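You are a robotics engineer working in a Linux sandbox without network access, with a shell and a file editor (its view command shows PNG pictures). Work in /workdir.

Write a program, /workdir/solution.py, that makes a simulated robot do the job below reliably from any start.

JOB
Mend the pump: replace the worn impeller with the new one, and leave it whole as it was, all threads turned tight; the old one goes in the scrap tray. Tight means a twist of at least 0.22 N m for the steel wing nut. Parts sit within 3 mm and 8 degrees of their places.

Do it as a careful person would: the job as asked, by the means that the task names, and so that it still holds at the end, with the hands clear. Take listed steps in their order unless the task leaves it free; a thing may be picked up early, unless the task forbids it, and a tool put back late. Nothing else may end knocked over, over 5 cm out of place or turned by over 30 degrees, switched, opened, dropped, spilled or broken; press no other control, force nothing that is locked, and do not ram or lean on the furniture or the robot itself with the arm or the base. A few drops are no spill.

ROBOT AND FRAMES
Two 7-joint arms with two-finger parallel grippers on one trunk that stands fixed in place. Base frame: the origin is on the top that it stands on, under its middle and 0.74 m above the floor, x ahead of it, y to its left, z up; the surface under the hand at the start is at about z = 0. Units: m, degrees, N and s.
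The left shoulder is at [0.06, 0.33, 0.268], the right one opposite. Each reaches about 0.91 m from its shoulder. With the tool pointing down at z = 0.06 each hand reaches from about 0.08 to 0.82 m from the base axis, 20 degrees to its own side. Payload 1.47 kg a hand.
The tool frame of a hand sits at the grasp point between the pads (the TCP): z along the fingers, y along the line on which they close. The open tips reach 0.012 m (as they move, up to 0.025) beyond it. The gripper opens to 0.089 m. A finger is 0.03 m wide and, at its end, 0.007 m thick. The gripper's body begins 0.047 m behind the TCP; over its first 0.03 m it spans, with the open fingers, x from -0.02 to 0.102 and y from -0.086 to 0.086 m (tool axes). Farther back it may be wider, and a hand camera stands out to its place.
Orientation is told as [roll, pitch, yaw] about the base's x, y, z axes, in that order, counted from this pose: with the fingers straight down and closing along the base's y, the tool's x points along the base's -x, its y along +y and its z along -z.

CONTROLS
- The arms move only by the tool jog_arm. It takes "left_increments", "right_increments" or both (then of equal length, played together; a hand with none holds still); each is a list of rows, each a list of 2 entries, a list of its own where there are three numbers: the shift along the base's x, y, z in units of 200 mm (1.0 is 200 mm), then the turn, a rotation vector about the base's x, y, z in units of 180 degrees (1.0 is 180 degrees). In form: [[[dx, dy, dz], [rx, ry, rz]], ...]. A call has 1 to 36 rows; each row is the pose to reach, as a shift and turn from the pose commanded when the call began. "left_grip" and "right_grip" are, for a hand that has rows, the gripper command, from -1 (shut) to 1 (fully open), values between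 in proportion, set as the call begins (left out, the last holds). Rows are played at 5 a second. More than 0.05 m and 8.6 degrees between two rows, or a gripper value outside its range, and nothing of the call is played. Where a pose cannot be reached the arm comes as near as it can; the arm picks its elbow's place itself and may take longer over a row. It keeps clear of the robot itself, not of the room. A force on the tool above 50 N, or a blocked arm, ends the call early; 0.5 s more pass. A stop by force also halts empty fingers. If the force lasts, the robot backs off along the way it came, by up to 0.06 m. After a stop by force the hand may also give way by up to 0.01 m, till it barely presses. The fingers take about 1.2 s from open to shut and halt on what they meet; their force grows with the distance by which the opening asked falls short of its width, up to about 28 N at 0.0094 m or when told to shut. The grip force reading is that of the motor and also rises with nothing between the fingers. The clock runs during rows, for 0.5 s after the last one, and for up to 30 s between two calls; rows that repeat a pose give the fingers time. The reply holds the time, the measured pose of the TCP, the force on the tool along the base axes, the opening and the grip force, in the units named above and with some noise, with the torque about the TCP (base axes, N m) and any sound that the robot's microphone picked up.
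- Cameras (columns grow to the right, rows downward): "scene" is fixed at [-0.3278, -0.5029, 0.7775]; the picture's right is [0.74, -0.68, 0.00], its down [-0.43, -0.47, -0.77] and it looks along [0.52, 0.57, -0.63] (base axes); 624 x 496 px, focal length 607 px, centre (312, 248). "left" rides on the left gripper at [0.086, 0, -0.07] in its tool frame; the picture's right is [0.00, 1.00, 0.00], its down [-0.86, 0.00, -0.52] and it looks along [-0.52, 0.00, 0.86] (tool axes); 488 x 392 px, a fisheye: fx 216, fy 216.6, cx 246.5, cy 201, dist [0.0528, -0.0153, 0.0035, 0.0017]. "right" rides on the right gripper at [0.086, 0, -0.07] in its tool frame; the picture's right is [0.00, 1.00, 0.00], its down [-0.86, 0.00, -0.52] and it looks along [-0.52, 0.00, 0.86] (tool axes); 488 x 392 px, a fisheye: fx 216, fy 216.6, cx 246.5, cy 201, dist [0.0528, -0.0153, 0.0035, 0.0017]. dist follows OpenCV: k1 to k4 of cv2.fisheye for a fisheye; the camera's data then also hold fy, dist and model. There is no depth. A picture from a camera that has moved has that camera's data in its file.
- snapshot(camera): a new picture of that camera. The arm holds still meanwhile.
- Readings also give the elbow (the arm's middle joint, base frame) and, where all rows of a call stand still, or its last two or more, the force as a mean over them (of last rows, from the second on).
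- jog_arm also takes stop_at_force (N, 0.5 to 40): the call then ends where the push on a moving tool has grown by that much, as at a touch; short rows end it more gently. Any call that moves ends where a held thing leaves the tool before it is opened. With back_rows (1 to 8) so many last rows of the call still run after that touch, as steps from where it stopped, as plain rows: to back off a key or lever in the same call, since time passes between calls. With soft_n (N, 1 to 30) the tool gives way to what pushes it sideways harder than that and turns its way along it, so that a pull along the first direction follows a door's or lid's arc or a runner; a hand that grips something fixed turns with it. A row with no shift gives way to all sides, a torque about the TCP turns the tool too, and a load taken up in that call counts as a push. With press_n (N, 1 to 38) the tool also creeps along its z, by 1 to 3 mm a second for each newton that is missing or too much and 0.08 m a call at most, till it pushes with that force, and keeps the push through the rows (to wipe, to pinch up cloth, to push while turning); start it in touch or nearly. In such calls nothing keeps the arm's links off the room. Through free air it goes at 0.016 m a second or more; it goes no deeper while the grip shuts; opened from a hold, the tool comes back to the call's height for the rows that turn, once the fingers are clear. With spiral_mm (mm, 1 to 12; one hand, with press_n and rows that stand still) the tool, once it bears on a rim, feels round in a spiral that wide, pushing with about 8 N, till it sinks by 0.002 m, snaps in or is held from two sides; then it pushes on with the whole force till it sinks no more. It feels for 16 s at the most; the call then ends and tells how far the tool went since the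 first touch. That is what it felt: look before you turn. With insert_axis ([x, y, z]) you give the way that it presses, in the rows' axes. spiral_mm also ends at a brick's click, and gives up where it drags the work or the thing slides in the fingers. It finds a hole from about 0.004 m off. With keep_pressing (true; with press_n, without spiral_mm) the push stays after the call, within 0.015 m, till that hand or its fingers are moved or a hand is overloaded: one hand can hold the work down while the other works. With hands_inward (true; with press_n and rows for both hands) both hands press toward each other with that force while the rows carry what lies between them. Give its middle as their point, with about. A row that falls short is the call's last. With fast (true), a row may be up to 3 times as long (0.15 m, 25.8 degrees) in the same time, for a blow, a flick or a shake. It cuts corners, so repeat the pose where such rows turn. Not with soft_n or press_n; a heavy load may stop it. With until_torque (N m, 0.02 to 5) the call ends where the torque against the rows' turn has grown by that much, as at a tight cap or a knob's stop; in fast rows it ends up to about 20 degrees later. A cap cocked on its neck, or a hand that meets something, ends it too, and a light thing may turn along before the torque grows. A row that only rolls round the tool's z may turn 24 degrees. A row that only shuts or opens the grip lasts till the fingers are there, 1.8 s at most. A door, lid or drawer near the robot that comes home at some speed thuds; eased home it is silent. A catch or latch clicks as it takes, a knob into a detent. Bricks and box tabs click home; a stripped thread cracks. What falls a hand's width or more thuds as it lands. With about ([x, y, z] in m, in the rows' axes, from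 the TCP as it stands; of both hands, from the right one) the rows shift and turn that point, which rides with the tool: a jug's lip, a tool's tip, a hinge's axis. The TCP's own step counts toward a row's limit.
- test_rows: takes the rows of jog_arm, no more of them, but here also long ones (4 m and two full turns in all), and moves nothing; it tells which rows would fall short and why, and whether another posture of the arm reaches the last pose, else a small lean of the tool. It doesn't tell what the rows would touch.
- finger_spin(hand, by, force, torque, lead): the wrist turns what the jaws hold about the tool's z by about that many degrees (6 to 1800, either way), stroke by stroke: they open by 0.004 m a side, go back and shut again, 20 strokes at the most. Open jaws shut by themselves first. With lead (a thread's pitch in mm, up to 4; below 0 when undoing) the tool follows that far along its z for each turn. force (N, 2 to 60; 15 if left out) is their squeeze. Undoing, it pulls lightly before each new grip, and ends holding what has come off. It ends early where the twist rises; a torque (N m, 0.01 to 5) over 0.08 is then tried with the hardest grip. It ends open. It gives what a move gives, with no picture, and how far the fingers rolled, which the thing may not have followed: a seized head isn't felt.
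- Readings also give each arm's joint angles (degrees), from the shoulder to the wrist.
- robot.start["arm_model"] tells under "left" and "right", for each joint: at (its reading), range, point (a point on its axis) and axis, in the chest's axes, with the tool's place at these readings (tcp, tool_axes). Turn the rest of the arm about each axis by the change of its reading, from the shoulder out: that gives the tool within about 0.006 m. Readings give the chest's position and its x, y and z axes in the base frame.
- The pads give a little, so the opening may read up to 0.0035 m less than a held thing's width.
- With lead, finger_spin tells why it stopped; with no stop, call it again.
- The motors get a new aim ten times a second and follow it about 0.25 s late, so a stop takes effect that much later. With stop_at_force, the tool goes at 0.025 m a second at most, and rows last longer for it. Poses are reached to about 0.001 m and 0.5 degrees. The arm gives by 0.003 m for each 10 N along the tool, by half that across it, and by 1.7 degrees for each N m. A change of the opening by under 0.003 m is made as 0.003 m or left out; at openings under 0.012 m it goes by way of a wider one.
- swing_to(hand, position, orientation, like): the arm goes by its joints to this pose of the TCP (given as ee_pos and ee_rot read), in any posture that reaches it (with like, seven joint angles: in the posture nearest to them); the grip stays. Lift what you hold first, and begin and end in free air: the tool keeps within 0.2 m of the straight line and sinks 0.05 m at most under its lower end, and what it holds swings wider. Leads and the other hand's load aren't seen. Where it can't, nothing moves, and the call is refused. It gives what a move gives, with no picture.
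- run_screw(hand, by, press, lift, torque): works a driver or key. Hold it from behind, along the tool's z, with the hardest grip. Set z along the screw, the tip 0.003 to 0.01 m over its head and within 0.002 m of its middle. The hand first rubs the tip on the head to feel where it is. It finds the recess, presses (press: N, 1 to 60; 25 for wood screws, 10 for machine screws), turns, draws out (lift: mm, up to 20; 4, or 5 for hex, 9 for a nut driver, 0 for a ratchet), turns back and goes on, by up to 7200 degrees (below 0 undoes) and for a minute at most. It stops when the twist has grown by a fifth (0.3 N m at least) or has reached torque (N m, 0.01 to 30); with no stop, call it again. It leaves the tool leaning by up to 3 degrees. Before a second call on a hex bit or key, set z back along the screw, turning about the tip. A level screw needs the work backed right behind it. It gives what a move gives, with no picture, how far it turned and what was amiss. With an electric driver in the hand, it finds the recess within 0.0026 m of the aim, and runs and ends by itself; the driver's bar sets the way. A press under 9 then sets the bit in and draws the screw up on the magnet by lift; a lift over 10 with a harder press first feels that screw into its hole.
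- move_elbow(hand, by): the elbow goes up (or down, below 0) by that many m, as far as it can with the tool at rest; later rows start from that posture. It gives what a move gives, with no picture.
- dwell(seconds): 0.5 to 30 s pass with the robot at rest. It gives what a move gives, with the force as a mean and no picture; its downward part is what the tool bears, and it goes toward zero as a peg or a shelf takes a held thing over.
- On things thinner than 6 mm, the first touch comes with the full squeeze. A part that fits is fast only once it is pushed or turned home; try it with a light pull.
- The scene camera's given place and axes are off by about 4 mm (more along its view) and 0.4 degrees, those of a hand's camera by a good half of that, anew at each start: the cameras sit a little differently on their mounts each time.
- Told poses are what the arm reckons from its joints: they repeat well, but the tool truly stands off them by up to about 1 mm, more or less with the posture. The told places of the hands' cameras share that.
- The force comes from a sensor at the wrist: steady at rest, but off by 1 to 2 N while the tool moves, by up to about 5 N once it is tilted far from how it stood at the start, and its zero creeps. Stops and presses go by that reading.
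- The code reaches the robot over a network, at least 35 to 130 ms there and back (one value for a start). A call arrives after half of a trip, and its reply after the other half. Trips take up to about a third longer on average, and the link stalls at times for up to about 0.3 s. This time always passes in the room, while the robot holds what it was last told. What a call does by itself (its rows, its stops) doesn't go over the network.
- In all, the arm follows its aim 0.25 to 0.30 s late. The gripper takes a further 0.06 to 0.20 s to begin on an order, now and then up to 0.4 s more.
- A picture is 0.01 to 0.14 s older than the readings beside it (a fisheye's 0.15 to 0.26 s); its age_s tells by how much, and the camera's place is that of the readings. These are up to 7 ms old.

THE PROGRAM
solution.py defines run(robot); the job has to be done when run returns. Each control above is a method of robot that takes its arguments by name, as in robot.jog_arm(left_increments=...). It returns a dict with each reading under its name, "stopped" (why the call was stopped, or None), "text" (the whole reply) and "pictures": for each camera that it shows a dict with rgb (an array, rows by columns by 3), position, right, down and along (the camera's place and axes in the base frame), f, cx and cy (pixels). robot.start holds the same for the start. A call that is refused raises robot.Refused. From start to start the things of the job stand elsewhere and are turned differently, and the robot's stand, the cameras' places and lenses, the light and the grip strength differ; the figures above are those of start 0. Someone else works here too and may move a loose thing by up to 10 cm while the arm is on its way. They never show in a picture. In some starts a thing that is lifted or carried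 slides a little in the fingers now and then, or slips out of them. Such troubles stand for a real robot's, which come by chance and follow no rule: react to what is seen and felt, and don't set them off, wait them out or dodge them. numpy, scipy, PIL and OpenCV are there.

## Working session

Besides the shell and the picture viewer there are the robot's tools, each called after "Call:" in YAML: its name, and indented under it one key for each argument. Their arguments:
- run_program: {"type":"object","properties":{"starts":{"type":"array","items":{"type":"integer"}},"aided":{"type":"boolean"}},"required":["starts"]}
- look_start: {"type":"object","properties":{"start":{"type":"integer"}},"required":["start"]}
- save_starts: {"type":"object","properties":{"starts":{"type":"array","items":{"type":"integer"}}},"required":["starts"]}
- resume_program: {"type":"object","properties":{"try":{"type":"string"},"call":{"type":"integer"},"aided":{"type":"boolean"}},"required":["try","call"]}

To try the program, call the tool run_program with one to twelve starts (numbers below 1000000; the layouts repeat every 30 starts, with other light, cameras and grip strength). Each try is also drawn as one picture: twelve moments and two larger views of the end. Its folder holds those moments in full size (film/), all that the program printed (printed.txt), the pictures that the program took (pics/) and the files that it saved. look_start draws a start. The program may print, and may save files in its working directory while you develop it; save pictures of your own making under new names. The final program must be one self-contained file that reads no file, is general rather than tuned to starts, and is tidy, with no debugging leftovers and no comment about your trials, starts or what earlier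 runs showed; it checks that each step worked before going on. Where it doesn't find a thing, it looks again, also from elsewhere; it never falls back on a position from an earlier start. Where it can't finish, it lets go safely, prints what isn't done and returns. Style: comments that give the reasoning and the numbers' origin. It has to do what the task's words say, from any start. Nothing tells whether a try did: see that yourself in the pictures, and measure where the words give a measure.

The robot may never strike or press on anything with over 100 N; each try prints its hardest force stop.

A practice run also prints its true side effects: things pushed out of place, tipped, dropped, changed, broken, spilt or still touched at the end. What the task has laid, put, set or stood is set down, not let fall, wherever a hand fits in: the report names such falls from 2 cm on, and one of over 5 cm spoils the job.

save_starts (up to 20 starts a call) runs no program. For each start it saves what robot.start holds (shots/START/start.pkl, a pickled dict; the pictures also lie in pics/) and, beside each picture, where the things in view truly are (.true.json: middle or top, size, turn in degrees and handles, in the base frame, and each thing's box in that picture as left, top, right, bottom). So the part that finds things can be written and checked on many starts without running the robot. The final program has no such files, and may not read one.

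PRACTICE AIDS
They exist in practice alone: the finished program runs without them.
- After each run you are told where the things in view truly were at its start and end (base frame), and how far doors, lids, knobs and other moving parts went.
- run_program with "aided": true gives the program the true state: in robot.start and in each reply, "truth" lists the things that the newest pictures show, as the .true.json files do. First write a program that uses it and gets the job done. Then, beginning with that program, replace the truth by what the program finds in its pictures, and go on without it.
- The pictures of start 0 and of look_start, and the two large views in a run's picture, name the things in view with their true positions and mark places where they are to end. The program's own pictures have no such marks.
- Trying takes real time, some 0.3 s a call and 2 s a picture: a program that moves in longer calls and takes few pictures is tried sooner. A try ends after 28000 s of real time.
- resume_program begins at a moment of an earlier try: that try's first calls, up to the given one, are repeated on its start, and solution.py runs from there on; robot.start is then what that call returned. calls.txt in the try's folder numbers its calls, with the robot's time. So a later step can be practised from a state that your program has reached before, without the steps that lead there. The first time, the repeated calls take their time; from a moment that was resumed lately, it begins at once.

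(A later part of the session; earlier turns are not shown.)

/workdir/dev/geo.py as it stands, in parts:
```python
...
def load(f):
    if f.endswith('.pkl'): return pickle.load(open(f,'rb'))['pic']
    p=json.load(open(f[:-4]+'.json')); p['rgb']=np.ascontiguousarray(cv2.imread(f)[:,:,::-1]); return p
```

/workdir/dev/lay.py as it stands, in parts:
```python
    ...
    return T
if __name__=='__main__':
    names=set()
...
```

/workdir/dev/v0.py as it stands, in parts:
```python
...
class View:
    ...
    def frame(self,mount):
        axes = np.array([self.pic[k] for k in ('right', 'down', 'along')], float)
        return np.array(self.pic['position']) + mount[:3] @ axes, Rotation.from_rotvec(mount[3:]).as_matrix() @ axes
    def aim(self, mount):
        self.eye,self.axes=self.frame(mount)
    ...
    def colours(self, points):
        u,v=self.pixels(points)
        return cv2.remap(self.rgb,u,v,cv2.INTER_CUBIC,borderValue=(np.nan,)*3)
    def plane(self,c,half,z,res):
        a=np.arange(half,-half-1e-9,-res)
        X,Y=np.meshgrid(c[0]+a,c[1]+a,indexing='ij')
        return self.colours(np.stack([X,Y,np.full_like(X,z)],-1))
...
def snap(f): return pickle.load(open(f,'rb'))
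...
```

View /workdir/pics/a.png

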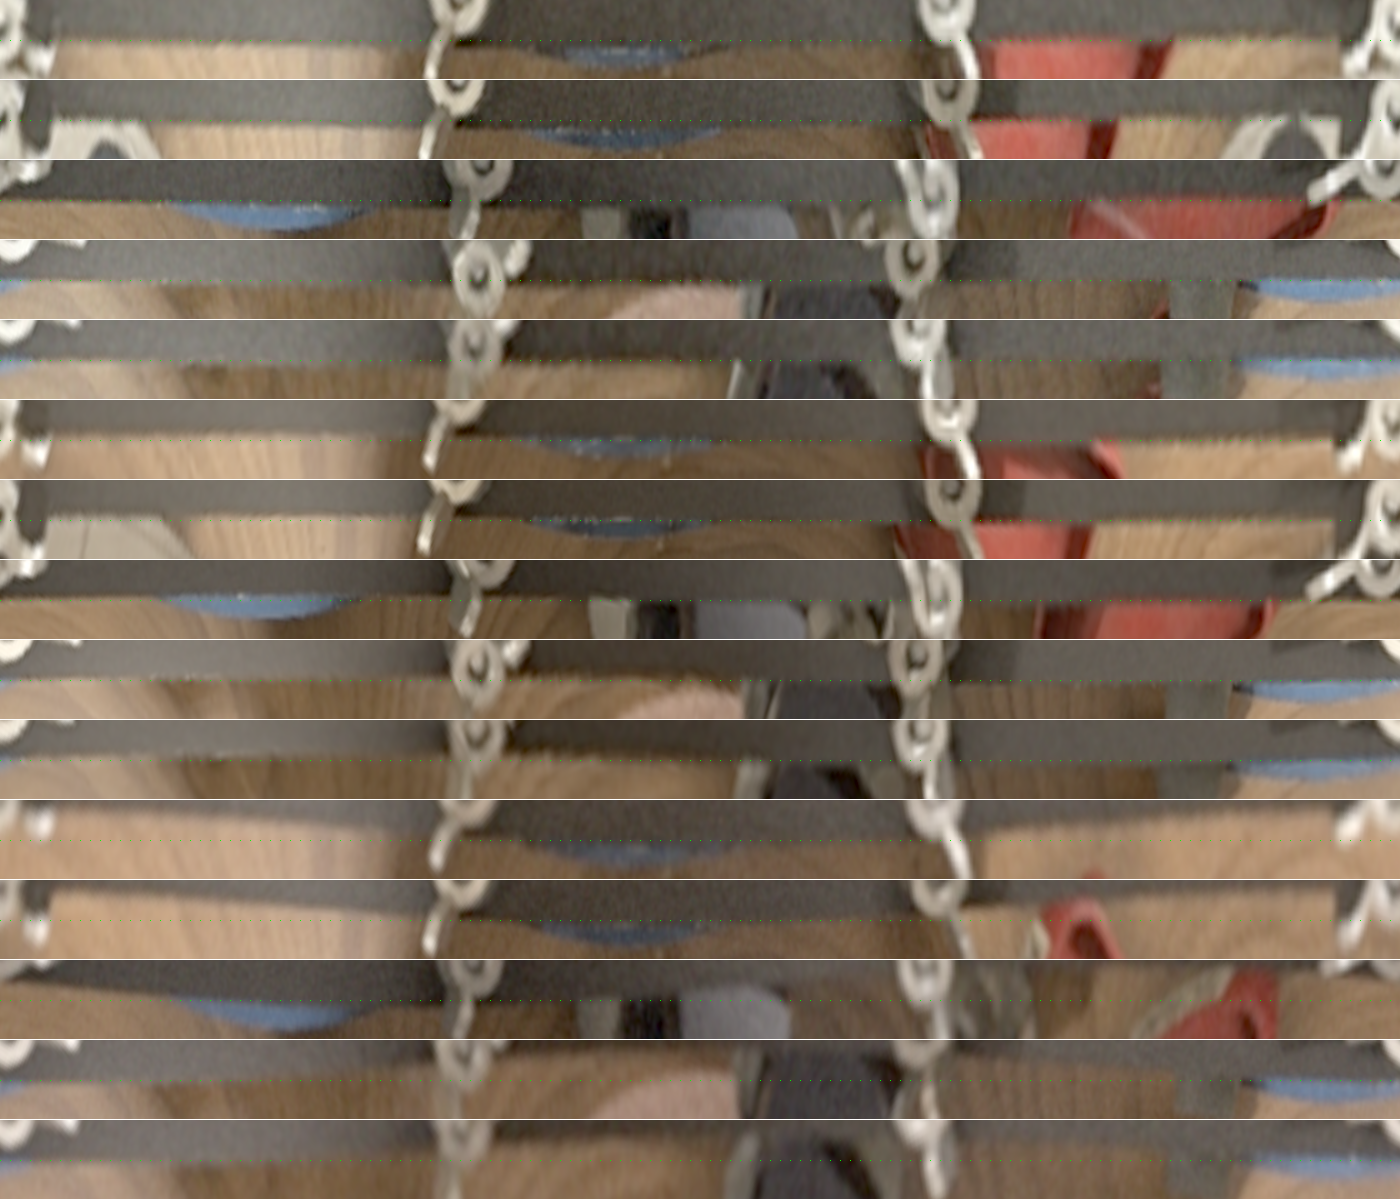

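```bash
cd /workdir; cat > dev/v1.py <<'EOF'
import numpy as np, cv2, pickle, glob
from scipy.spatial.transform import Rotation
from scipy.optimize import least_squares
from scipy.ndimage import gaussian_filter1d
from v0 import View, snap
def unit(a): return np.stack([np.cos(a),np.sin(a)],-1)
class Rays:
    """edge strength across the rims of a model"""
    def __init__(s,view,c,rims,solids,width,zoff=0):
        P=[];N=[];s.which=[]
        px=np.linalg.norm(view.eye-[*c[:2],rims[0][0]+zoff])/view.pic['f']
        for i,rim in enumerate(rims):
            z,r=rim[:2]; o=np.array(rim[2:] or (0,0))
            n=int(np.clip(2*np.pi*r/px/2,12,140)); d=unit(np.arange(n)*2*np.pi/n)
            p=np.c_[c[:2]+o+r*d,np.full(n,z+zoff)]
            ok=np.ones(n,bool)
            for z0,z1,R in solids:
                if z1>z+1e-6:
                    for h in np.linspace(max(z0,z+0.0005),z1,5):
                        q=p+(view.eye-p)*(h-z)/(view.eye[2]-z-zoff)
                        ok&=np.hypot(*(q[:,:2]-c[:2]).T)>R-1e-5
            P.append(p[ok]);N.append(d[ok]); s.which+= [i]*ok.sum()
        s.P=np.vstack(P); s.N=np.vstack(N); s.step=px/3; s.px=px; s.which=np.array(s.which)
        k=int(width/s.step)+6; s.mid=k; t=np.arange(-k,k+1)*s.step
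        N3=np.c_[s.N,0*s.N[:,0]]; T3=np.c_[-s.N[:,1],s.N[:,0],0*s.N[:,0]]
        prof=sum(view.colours(s.P[:,None]+t[:,None]*N3[:,None]+a*px*T3[:,None]) for a in(-0.7,0,0.7))/3
        g=np.nan_to_num(np.linalg.norm(gaussian_filter1d(prof,2.0,axis=1,order=1),axis=2)*3)
        s.g=g
        peak=np.zeros(g.shape,bool); peak[:,1:-1]=(g[:,1:-1]>g[:,:-2])&(g[:,1:-1]>=g[:,2:])
        s.peak=peak
        s.vote=gaussian_filter1d(peak*g*g/(g*g+EDGE**2),1.5,axis=1)*3.76
    def best(s,width,dr=(0,)):
        a=np.arange(-width,width+1e-9,s.step*1.5); D=np.stack(np.meshgrid(a,a,dr),-1).reshape(-1,3)
        D=D[np.hypot(D[:,0],D[:,1])<=width]
        i=np.clip(np.rint((D[:,:2]@s.N.T+D[:,2:])/s.step).astype(int)+s.mid,0,2*s.mid)
        sc=s.vote[np.arange(len(s.P)),i].mean(1)
        return D[sc.argmax()],sc.max()
    def edges(s,d,reach=1.2):
        want=(s.N@d[:2]+d[2])/s.step+s.mid
        j=np.arange(s.g.shape[1]); w=s.peak*s.g*(np.abs(j-want[:,None])<=reach*3)
        i=np.clip(w.argmax(1),1,2*s.mid-1); k=np.arange(len(i)); l,m,h=s.g[k,i-1],s.g[k,i],s.g[k,i+1]
        off=(i-s.mid+0.5*(l-h)/np.minimum(l-2*m+h,-1e-6))*s.step
        wt=(w.max(1)>0)*m*m/(m*m+EDGE**2)
        return np.where(wt>0,off,0),wt
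EDGE=5.0
def fit(view,c,rims,solids,width=0.005,zoff=0,drs=(0,),prior=0.0003):
    c=np.array(c[:2],float); dr=0
    for w in (width,0.001):
        R=Rays(view,c,rims,solids,w+max(drs)+0.001,zoff)
        d,sc=R.best(w,drs)
        c=c+d[:2]
    c=c-d[:2]
    for _ in range(4):
        off,wt=R.edges(d); A=np.c_[R.N,np.ones(len(off))]
        wt=wt/(1+((A@d-off)/(0.5*R.px))**2)
        H=A.T@(A*wt[:,None])+np.diag([1e-3,1e-3,(R.px/prior)**2])
        d=np.linalg.solve(H,A.T@(wt*off))
    pts=R.P+np.c_[R.N*off[:,None],0*off]
    return c+d[:2],d[2],sc,pts,wt,R
STR=[(0.167,0.073)],[]
def calib(views,c,z=0.167,r=0.073):
    x=np.r_[c,np.zeros(7)]
    for width,drs in ((0.010,np.arange(-0.003,0.0031,0.0005)),(0.002,(-0.0005,0,0.0005))):
        rays=[]
        for v in views:
            v.aim(x[2:8]); p,dr,sc,P,w,_=fit(v,x[:2],[(z,r)],[],width,drs=drs,prior=0.003)
            rays.append(((P-v.eye)@v.axes.T,np.sqrt(w)))
        def res(x):
            out=[]
            for v,(q,w) in zip(views,rays):
                e,A=v.frame(x[2:8]); d=q@A
                p=e+d*((z-e[2])/d[:,2])[:,None]
                out.append(w*(np.hypot(*(p[:,:2]-x[:2]).T)-r-x[8])/0.0007)
            return np.r_[np.concatenate(out),x[2:5]/0.0025,x[5:8]/0.003,x[8]/0.0001]
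        s=least_squares(res,x,x_scale=0.001); x=s.x
    for v in views: v.aim(x[2:8])
    return x,np.sqrt(np.mean(s.fun**2))*0.7
EOF
cat > dev/t1.py <<'EOF'
import sys; sys.path.insert(0,'dev')
from v1 import *
np.set_printoptions(precision=2,suppress=True,linewidth=200)
M={}
for s in range(12):
    if s==9: continue
    fs=sorted(glob.glob(f'runs/018_start{s}/snap_*_P*.pkl'))
    V=[View(snap(f)['pic']) for f in fs]
    x,e=calib(V,[0.175,0.05])
    M[s]=x[2:8]
    F=[fit(v,x,[(0.167,0.073)],[]) for v in V]
    print(s,(x[:2]-[0.175,0.05])*1000,x[2:5]*1000,np.degrees(x[5:8]),'dr %.2f'%(x[8]*1000),'e %.2f'%e,'|',*[ (f[0]-x[:2])*1000 for f in F],np.array([f[2] for f in F]))
pickle.dump(M,open('dev/mounts.pkl','wb'))
EOF
time python dev/t1.py
```

```text
0 [-0.63  0.62] [-0.9  -0.73  3.94] [ 0.07 -0.05 -0.04] dr 0.07 e 0.26 | [ 0.19 -0.05] [-0.15  0.08] [-0.06 -0.05] [-0.04 -0.04] [0.13 0.08] [0.63 0.65 0.63 0.62 0.65]
1 [0.3  0.55] [ 0.94 -1.8   0.49] [ 0.22 -0.02  0.02] dr -0.12 e 0.30 | [-0.14  0.26] [ 0.16 -0.11] [-0.22 -0.2 ] [ 0.35 -0.27] [-0.07  0.28] [0.63 0.63 0.6  0.58 0.61]
2 [ 0.41 -0.45] [-0.65 -1.67  4.33] [ 0.62 -0.25 -0.14] dr -0.22 e 0.38 | [-0.39 -0.4 ] [0.58 0.39] [-0.04  0.09] [0.02 0.38] [-0.04 -0.49] [0.7  0.67 0.55 0.62 0.56]
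3 [-0.27 -0.59] [-0.27 -0.16 -1.91] [ 0.46 -0.21 -0.12] dr -0.14 e 0.30 | [-0.07 -0.04] [0.34 0.24] [-0.45 -0.05] [ 0.08 -0.36] [0.05 0.04] [0.58 0.54 0.58 0.53 0.53]
4 [0.67 0.03] [-0.06 -1.05 -1.32] [-0.12  0.37  0.19] dr -0.03 e 0.37 | [0.32 0.37] [-0.57 -0.27] [ 0.12 -0.46] [0.   0.01] [0.11 0.39] [0.64 0.61 0.58 0.59 0.56]
5 [-1.25  0.24] [-2.73  1.08 -7.25] [-0.02 -0.06 -0.05] dr 0.03 e 0.28 | [ 0.33 -0.15] [-0.09  0.24] [-0.3   0.08] [-0.1  -0.12] [ 0.16 -0.12] [0.6  0.62 0.63 0.58 0.61]
6 [ 0.17 -0.21] [0.03 0.71 1.3 ] [-0.11  0.02  0.01] dr -0.03 e 0.28 | [-0.    0.01] [0.31 0.21] [-0.43 -0.06] [ 0.34 -0.26] [-0.1  -0.02] [0.67 0.67 0.68 0.61 0.62]
7 [1.17 0.7 ] [ 2.98 -1.4   2.42] [0.32 0.21 0.14] dr -0.19 e 0.34 | [ 0.25 -0.18] [-0.19  0.16] [0.02 0.08] [-0.36  0.46] [ 0.21 -0.49] [0.55 0.65 0.53 0.62 0.6 ]
8 [-0.18 -0.82] [3.6  1.72 0.87] [-0.05 -0.12 -0.05] dr 0.01 e 0.23 | [-0.03 -0.11] [-0.    0.15] [ 0.02 -0.06] [0.15 0.21] [-0.11 -0.18] [0.69 0.66 0.67 0.64 0.68]
10 [-0.71 -0.13] [0.29 3.61 0.11] [ 0.07 -0.07 -0.04] dr 0.11 e 0.31 | [-0.03  0.13] [-0.25 -0.22] [ 0.35 -0.06] [-0.09 -0.01] [-0.08  0.3 ] [0.59 0.56 0.66 0.49 0.52]
11 [-0.45  0.8 ] [ 0.52  2.89 -6.01] [ 0.24 -0.22 -0.1 ] dr -0.18 e 0.36 | [-0.31 -0.18] [0.49 0.26] [-0.28  0.03] [ 0.43 -0.06] [-0.32 -0.12] [0.6  0.64 0.5  0.55 0.53]
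real	0m3.273s
user	0m5.795s
sys	0m0.295s
```

```bash
cd /workdir; python - <<'EOF'
import pickle,glob
for r in ('008','009','010','012'):
    print(r,'; '.join('%s %s %d'%(f.split('snap_')[1][:-4].replace('right_',''),[int(v*1000) for v in s['read']['right_ee_pos']],s['read']['right_ee_rot'][2]) for f in sorted(glob.glob(f'runs/{r}_start0/snap*right*.pkl')) for s in [pickle.load(open(f,'rb'))]))
EOF
```

```text
008 01_above [237, 50, 250] 89; 02_nut [236, 50, 202] 60; 03_nut [237, 49, 203] 150; 04_held [238, 48, 249] 150; 05_parked [329, -240, 69] -89; 06_above [144, 102, 249] 89; 07_nut [143, 103, 202] 59; 08_nut [143, 103, 203] 150; 09_held [145, 103, 249] 149; 10_parked [330, -290, 69] -90; 11_above [144, -3, 249] 89; 12_nut [144, -3, 202] 60; 13_nut [145, -5, 204] 150; 14_held [144, -5, 250] 150; 15_parked [329, -340, 70] -90; 16_strainer [175, 49, 250] -90; 17_strainer [175, 50, 269] -90; 19_strainer [520, -320, 120] -90; 20_housing [176, 50, 219] -90; 21_housing [175, -9, 219] -90
009 01_ring [175, 50, 195] -119; 02_ring [175, 50, 270] -119; 03_parked [410, -235, 94] -119; 04_neck [176, 48, 219] -119; 06_housing [175, 49, 250] -119; 08_parked [399, -409, 130] -119; 09_open [174, 48, 209] -119; 11_cap [174, 50, 165] 89; 12_cap [174, 50, 166] 134; 13_cap [175, 50, 166] -50; 14_cap [174, 50, 167] 149; 15_cap [174, 50, 169] -30; 16_cap [174, 50, 169] -51; 17_cap [174, 50, 209] -51
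010 01_cap [174, 50, 175] -120; 02_cap [174, 50, 206] -120; 03_parked [299, 0, 77] -120; 04_shaft [144, -2, 209] -120; 05_shaft [174, 51, 200] -120; 06_imp [174, 49, 151] -120; 07_imp [174, 49, 151] -100; 08_imp [174, 50, 199] -100; 09_parked [225, -113, 98] -120; 10_shaft [134, -20, 189] -120; 11_shaft [174, 49, 189] -120; 12_shaft [175, 49, 160] -120; 13_shaft [175, 50, 209] 120; 15_new [53, -136, 89] -179; 16_new [3, -136, 60] -179
012 01_imp [52, -136, 199] -89; 02_imp [52, -135, 40] -89; 03_held [53, -136, 199] -89; 04_over [174, 49, 192] -120; 05_in [174, 50, 186] -120; 06_in [174, 49, 152] -120; 07_in [174, 49, 152] -120; 08_in [175, 49, 249] -120; 09_cap [299, 0, 100] -79; 10_cap [299, 0, 27] -79; 11_held [299, 0, 269] -79; 12_over [175, 50, 180] -120; 13_in [175, 50, 168] -119; 14_in [175, 50, 168] -119; 15_in [175, 50, 168] -119; 16_in [175, 50, 168] -119; 17_in [174, 49, 167] -119; 18_in [174, 50, 167] -119; 19_in [174, 50, 167] -119; 20_in [175, 50, 166] -119; 21_in [175, 51, 164] -119; 22_in [175, 51, 164] -119; 23_in [175, 51, 164] -120; 24_in [175, 49, 250] -120
```

```bash
cd /workdir; cat > dev/ov.py <<'EOF'
import sys; sys.path.insert(0,'dev')
from v1 import *
def crop(v,c,z,half,rims=(),size=480,gam=0.7,label=''):
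    res=2*half/size
    im=v.plane(c,half,z,res)[:size,:size]
    im=(255*(np.clip(np.nan_to_num(im),0,255)/255)**gam).astype(np.uint8).copy()
    for rim in rims:
        zz,r=rim[:2]; o=np.array(rim[2:] or (0,0))
        n=max(12,int(r/res/1.5)); p=np.c_[np.array(c[:2])+o+r*unit(np.arange(n)*2*np.pi/n),np.full(n,zz)]
        q=v.eye+(p-v.eye)*((z-v.eye[2])/(zz-v.eye[2]))
        for x,y,_ in q:
            i,j=int(round((c[0]+half-x)/res)),int(round((c[1]+half-y)/res))
            if 0<=i<size-1 and 0<=j<size-1: im[i:i+2,j:j+2]=[0,255,0]
    cv2.putText(im,label,(3,14),0,0.45,(255,255,0),1)
    return im
def sheet(ims,cols,out='a'):
    while len(ims)%cols: ims.append(0*ims[0])
    cv2.imwrite(f'/workdir/pics/{out}.png',np.vstack([np.hstack(ims[i:i+cols]) for i in range(0,len(ims),cols)])[:,:,::-1])
if __name__=='__main__':
    M=pickle.load(open('dev/mounts.pkl','rb'))[0]
    def V(r,n): return View(snap(glob.glob(f'runs/{r}_start0/snap_{n:02d}_*')[0])['pic'],M)
    C=[0.1744,0.0506]
    st=[(0.175,0.003,*(0.062*unit(a))) for a in np.radians([0,120,240])]
    ims=[crop(V('008',20),C,0.14,0.1,[(0.162,0.0285),(0.162,0.015),(0.139,0.053),(0.1,0.074)]+st),
     crop(V('009',4),C,0.14,0.1,[(0.155,0.025),(0.155,0.02),(0.139,0.053),(0.1,0.074)]+st),
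     crop(V('009',9),C,0.12,0.1,[(0.151,0.009),(0.114,0.038),(0.106,0.046),(0.1,0.074)]+st),
     crop(V('010',13),C,0.11,0.1,[(0.147,0.004),(0.112,0.012),(0.106,0.046),(0.1,0.074)]+st),
     crop(V('012',8),C,0.12,0.06,[(0.147,0.004),(0.138,0.011),(0.114,0.038),(0.106,0.046),(0.1,0.074)]+st),
     crop(V('009',8),[0.401,-0.411],0.04,0.11,[(0.055,0.025),(0.055,0.02),(0.039,0.053),(0.003,0.056)]),
     crop(V('008',19),[0.519,-0.32],0.028,0.1,[(0.028,0.073),(0.05,0.015)],gam=0.5),
     crop(V('009',3),[0.409,-0.235],0.014,0.05,[(0.014,0.0285),(0.014,0.015)]),
     crop(V('008',15),[0.33,-0.32],0.012,0.05,[(0.012,0.0075,0,-0.022),(0.012,0.0075,0,0.03)])]
    sheet(ims,3)
EOF
python dev/ov.py
```

```text
(no output)
```

View /workdir/pics/a.png

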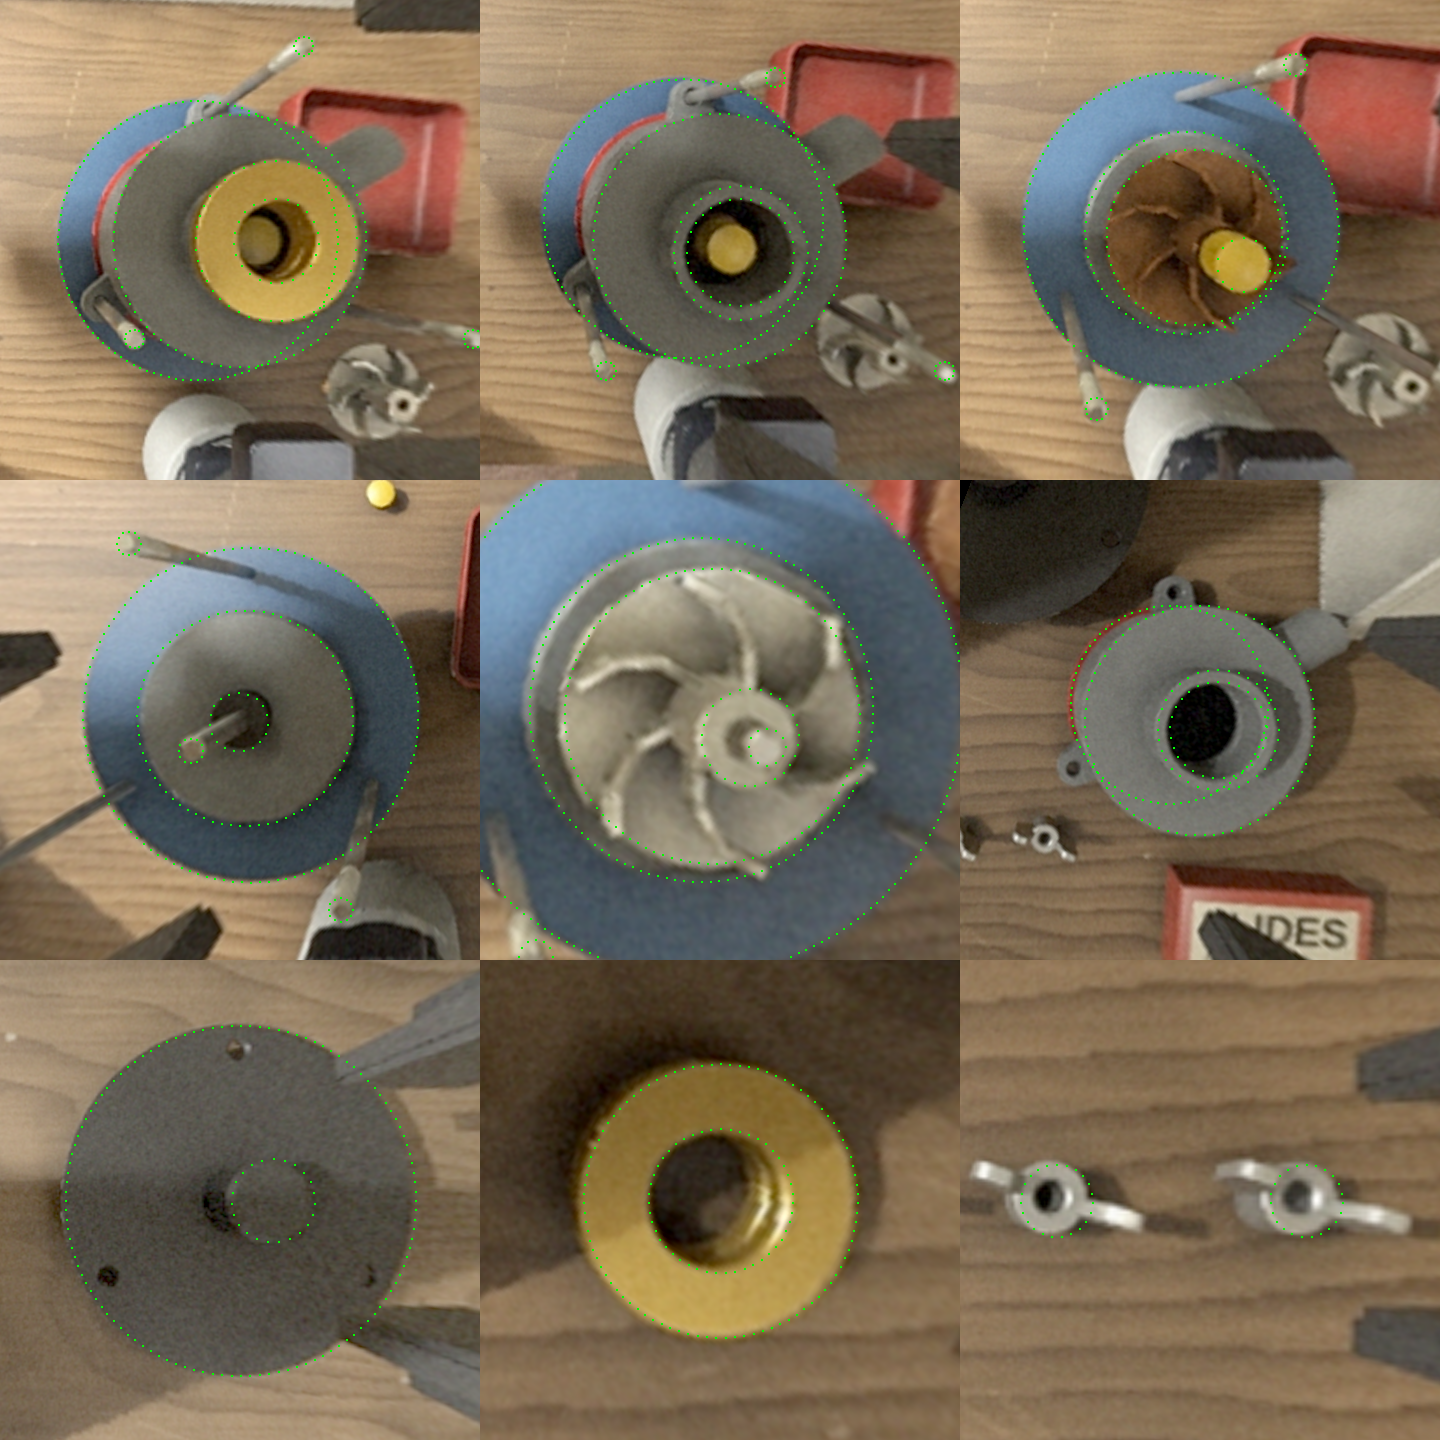

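```bash
cd /workdir; cat > dev/t3.py <<'EOF'
import sys; sys.path.insert(0,'dev')
from v1 import *
np.set_printoptions(precision=2,suppress=True,linewidth=220)
M=pickle.load(open('dev/mounts.pkl','rb'))
def st(v,c,z,r0,r1,arc=(0,360)):
    a=np.radians(np.linspace(*arc,40)); r=np.linspace(r0,r1,8)
    P=np.concatenate([np.array(c[:2])+r[:,None,None]*unit(a)[None],np.full((8,40,1),z)],-1)
    q=v.colours(P).reshape(-1,3); q=np.clip(q[~np.isnan(q[:,0])],0,255)+4
    u=np.log(q[:,0]/q[:,1]); w=np.log(q[:,1]/q[:,2])
    return '%3d[%5.2f %5.2f|%5.2f %5.2f]'%(np.median(q[:,1]),*np.percentile(u,[10,90]),*np.percentile(w,[10,90]))
print('woodA, woodP4, strainer, tray, imp, leaflet base')
for s in M:
    L=lambda t:View({**(p:=snap(glob.glob(f'runs/018_start{s}/snap_*_{t}.pkl')[0])['pic']),'rgb':cv2.GaussianBlur(p['rgb'],(0,0),1)},M[s])
    T=pickle.load(open(f'runs/018_start{s}/seen.pkl','rb'))
    print('%2d'%s,st(L('A'),[0.48,-0.35],0,0,0.1),st(L('P4'),[0.27,0.17],0,0,0.03),st(L('P3'),[0.175,0.05],0.167,0.02,0.045),st(L('B'),T['scrap tray']['centre'],0.004,0,0.045),st(L('I1'),T['new impeller']['centre'],0.004,0,0.033),st(L('A'),[0.57,-0.54],0,0,0.025))
def V(r,n): return View(snap(glob.glob(f'runs/{r}_start0/snap_{n:02d}_*')[0])['pic'],M[0])
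C=[0.175,0.05]
print('ring',st(V('008',20),C,0.162,0.017,0.026),st(V('009',3),[0.409,-0.235],0.014,0.017,0.026),'housing',st(V('009',4),C,0.139,0.035,0.05),st(V('009',8),[0.401,-0.411],0.039,0.035,0.05))
print('cap',st(V('009',9),C,0.151,0,0.007),st(V('012',9),[0.3,0],0.012,0,0.007),'rust',st(V('009',9),C,0.114,0.02,0.035),'blue',st(V('009',9),C,0.1,0.055,0.07),'nut',st(V('008',15),[0.33,-0.342],0.012,0.004,0.007),'strainer',st(V('008',19),[0.519,-0.32],0.028,0.03,0.06))
EOF
python dev/t3.py
```

```text
woodA, woodP4, strainer, tray, imp, leaflet base
 0  63[ 0.26  0.32| 0.38  0.49] 168[ 0.16  0.17| 0.20  0.23]  39[ 0.03  0.08| 0.09  0.15]  53[ 0.79  0.96| 0.18  0.25]  73[ 0.06  0.13| 0.17  0.29] 192[ 0.04  0.04| 0.13  0.14]
 1 107[ 0.28  0.32| 0.34  0.38] 156[ 0.18  0.20| 0.17  0.20]  38[ 0.08  0.12| 0.07  0.11]  43[ 0.84  1.03| 0.17  0.22]  56[ 0.12  0.19| 0.17  0.31] 185[ 0.06  0.07| 0.10  0.11]
 2 123[ 0.24  0.28| 0.38  0.43] 189[ 0.15  0.17| 0.21  0.24]  42[ 0.04  0.07| 0.12  0.16]  55[ 0.82  1.00| 0.23  0.27]  82[ 0.04  0.09| 0.16  0.23] 210[ 0.03  0.04| 0.15  0.16]
 3  60[ 0.28  0.34| 0.37  0.47] 156[ 0.18  0.19| 0.18  0.22]  37[ 0.05  0.08| 0.09  0.14]  40[ 0.83  1.00| 0.19  0.24] 132[ 0.04  0.07| 0.10  0.17] 183[ 0.04  0.05| 0.12  0.12]
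 4 112[ 0.29  0.37| 0.37  0.50] 175[ 0.20  0.21| 0.20  0.22]  45[ 0.09  0.12| 0.10  0.13]  52[ 0.87  1.04| 0.21  0.25]  62[ 0.12  0.21| 0.19  0.35] 193[ 0.07  0.08| 0.13  0.14]
 5 103[ 0.29  0.31| 0.37  0.41] 142[ 0.19  0.20| 0.21  0.25]  37[ 0.07  0.12| 0.10  0.15]  44[ 0.84  1.05| 0.21  0.28]  53[ 0.10  0.16| 0.19  0.32] 181[ 0.06  0.07| 0.13  0.14]
 6 106[ 0.28  0.32| 0.34  0.39] 141[ 0.18  0.20| 0.18  0.22]  38[ 0.06  0.11| 0.08  0.14]  48[ 0.83  0.99| 0.19  0.35]  66[ 0.09  0.17| 0.16  0.29] 186[ 0.06  0.06| 0.11  0.12]
 7 129[ 0.28  0.32| 0.39  0.43] 191[ 0.19  0.20| 0.21  0.24]  51[ 0.08  0.11| 0.13  0.16]  62[ 0.85  1.03| 0.23  0.27]  56[ 0.12  0.19| 0.25  0.38] 232[ 0.07  0.08| 0.16  0.16]
 8  94[ 0.31  0.34| 0.40  0.45] 156[ 0.20  0.22| 0.23  0.27]  39[ 0.09  0.13| 0.14  0.18]  43[ 0.89  1.05| 0.25  0.43]  62[ 0.11  0.18| 0.20  0.35] 165[ 0.08  0.09| 0.16  0.17]
10 111[ 0.30  0.34| 0.38  0.44] 161[ 0.21  0.22| 0.23  0.26]  43[ 0.09  0.14| 0.12  0.17]  45[ 0.85  1.03| 0.22  0.29] 137[ 0.07  0.13| 0.13  0.23] 188[ 0.08  0.10| 0.15  0.17]
11  56[ 0.33  0.40| 0.37  0.49] 132[ 0.23  0.24| 0.20  0.24]  33[ 0.11  0.17| 0.09  0.15]  40[ 0.88  1.05| 0.20  0.26]  65[ 0.09  0.21| 0.12  0.30]  92[ 0.11  0.16| 0.17  0.26]
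ring 121[ 0.25  0.32| 0.88  1.04] 104[ 0.24  0.33| 0.86  1.06] housing  63[ 0.01  0.08| 0.13  0.20]  86[-0.01  0.03| 0.05  0.11]
cap 135[ 0.24  0.27| 1.02  1.40] 225[ 0.08  0.16| 0.90  1.21] rust  41[ 0.28  0.63| 0.61  1.30] blue  62[-0.36 -0.10|-0.28 -0.07] nut 121[ 0.03  0.10| 0.12  0.21] strainer  28[ 0.01  0.17| 0.11  0.30]
```

```bash
cd /workdir; ls; ls dev runs | head -100; cat dev/base.py; cat dev/e14.py
```

```text
dev
mont.py
pics
runs
shots
solution.py
start0
summ.py
dev:
base.py
e1.py
e10.py
e11.py
e12.py
e13.py
e14.py
e2.py
e3.py
e4.py
e5.py
e6.py
e7.py
e8.py
e9.py
geo.py
lay.py
mounts.pkl
ov.py
t1.py
t2.py
t3.py
v0.py
v1.py
view.py

runs:
003_start0
004_start0
005_start0
006_start0
006_start1
006_start2
006_start3
007_start0
008_start0
009_start0
010_start0
011_start0
012_start0
013_start0
014_start0
015_start0
015_start1
016_start0
017_start0
018_start0
018_start1
018_start10
018_start11
018_start2
018_start3
018_start4
018_start5
018_start6
018_start7
018_start8
018_start9
import numpy as np, cv2, pickle, json, time
from scipy.spatial.transform import Rotation as Rot
R_DOWN=np.diag([-1.,1.,-1.])
def ori(yaw=0,pitch=0,roll=0):
    return Rot.from_euler('xyz',[roll,pitch,yaw],degrees=True).as_matrix()@R_DOWN
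class Dev:
    def __init__(s,robot):
        s.r=robot; s.last=robot.start; s.n=0; s.h='left'; s.t0=time.time(); s.cmd={}
        for h in('left','right'): s.cmd[h]=s.pose(h)
    def pose(s,h):
        e=s.last[h+'_ee_rot']
        return np.array(s.last[h+'_ee_pos']),ori(e[2],e[1],e[0])
    def call(s,name,show=True,**k):
        o=getattr(s.r,name)(**k)
        if 'time' in o and 'left_ee_pos' in o: s.last=o
        if show: s.show(name,o,k)
        if name in('finger_spin','swing_to'): s.cmd[k['hand']]=s.pose(k['hand'])
        return o
    def show(s,name,o,k):
        h=k.get('hand') or ('left' if 'left_increments' in k else 'right' if 'right_increments' in k else s.h)
        s.h=h
        if 'left_ee_pos' in o:
            print(name[:3],h[0],'t',o['time'],'(%.0f)'%(time.time()-s.t0),o[h+'_ee_pos'],o[h+'_ee_rot'],'F',o[h+'_wrist_force'],'T',o[h+'_wrist_torque'],'w',o[h+'_grip_width'],o[h+'_grip_force'],'J',[int(a) for a in o[h+'_joint angles']])
        ex=[l for l in o['text'].split('\n') if not l.startswith(('left_','right_','time','chest','left joints allow','right joints allow'))]
        if ex: print('   TEXT',ex)
    def play(s,h,rows,grip=None,**k):
        k[h+'_increments']=[[list(np.array(a)/0.2),list(np.array(b)/180)] for a,b in rows]
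        if grip is not None: k[h+'_grip']=float(np.clip(grip/0.089*2-1,-1,1))
        o=s.call('jog_arm',**k)
        p0,R0=s.cmd[h]
        if o['stopped'] or 'short' in o['text'] or 'press_n' in k or 'soft_n' in k: s.cmd[h]=s.pose(h)
        else: s.cmd[h]=(p0+rows[-1][0],Rot.from_rotvec(rows[-1][1],degrees=True).as_matrix()@R0)
        return o
    def go(s,h,p,R=None,grip=None,step=0.045,hold=0,**k):
        p0,R0=s.cmd[h]
        if R is None: R=R0
        d=np.array(p)-p0; rv=Rot.from_matrix(R@R0.T).as_rotvec(degrees=True)
        n=int(max(1,np.ceil(np.linalg.norm(d)/step),np.ceil(np.linalg.norm(rv)/8.4)))
        r=[(d*i/n,rv*i/n) for i in range(1,n+1)]
        return s.play(h,r+[r[-1]]*hold,grip,**k)
    def by(s,h,d,**k):
        return s.go(h,s.cmd[h][0]+np.array(d),**k)
    def roll(s,h,a,dz=0,per=23.5,**k):
        n=int(np.ceil(abs(a)/per)); ax=-s.cmd[h][1][:,2]
        return s.play(h,[(np.array([0,0,dz*i/n]),ax*a*i/n) for i in range(1,n+1)],**k)
    def grip(s,h,w,n=1):
        return s.play(h,[(np.zeros(3),np.zeros(3))]*n,w)
    def snap(s,cam,tag=''):
        o=s.r.snapshot(camera=cam)
        pic=o['pictures'][cam]
        s.n+=1
        pickle.dump({'pic':pic,'read':{k:v for k,v in s.last.items() if k!='pictures'},'truth':o.get('truth')},open(f'snap_{s.n:02d}_{cam}_{tag}.pkl','wb'))
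        return o
    def truth(s,o,key='',near=None):
        for t in o.get('truth') or []:
            if key in t['name'] and 'centre' in t and (near is None or np.hypot(t['centre'][0]-near[0],t['centre'][1]-near[1])<0.03): print('   TRUE',t['name'],t['centre'],t.get('size'),t.get('yaw'),t.get('tilt'),t.get('foot_top_z'))
def run(robot):
    d=Dev(robot); H='right'
    seen={}
    def snap(tag):
        o=d.snap(H,tag)
        for t in o['truth']:
            if 'centre' in t: seen[t['name']]=t
    d.go('left',[0.3,0.5,0.38],show=False)
    d.go(H,[0.42,-0.33,0.33],ori(-90),show=False); d.roll(H,-90,show=False); snap('A')
    d.go(H,[0.2,-0.12,0.33],ori(-125),show=False); snap('B')
    d.go(H,[0.19,0.03,0.33],ori(-110),show=False); snap('C')
    C=seen['pump strainer']['centre'][:2]
    d.go(H,[*C,0.33],ori(-20),show=False); snap('P1')
    d.go(H,[*C,0.27],show=False); snap('P2')
    d.roll(H,-90,show=False); snap('P3')
    d.roll(H,-90,show=False); snap('P4')
    d.go(H,[*C,0.33],show=False); snap('P5')
    print(d.last['right_joint angles'],d.last['right_elbow'])
    T=seen['scrap tray']['centre'][:2]
    d.go(H,[0.2,-0.12,0.3],ori(-110),show=False)
    I=seen['new impeller']['centre'][:2]
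    R=ori(-105,-12)
    G=np.array([*I,0.022])-0.025*R[:,2]
    d.go(H,G-0.2*R[:,2],R,show=False); snap('I1')
    pickle.dump(seen,open('seen.pkl','wb'))
```

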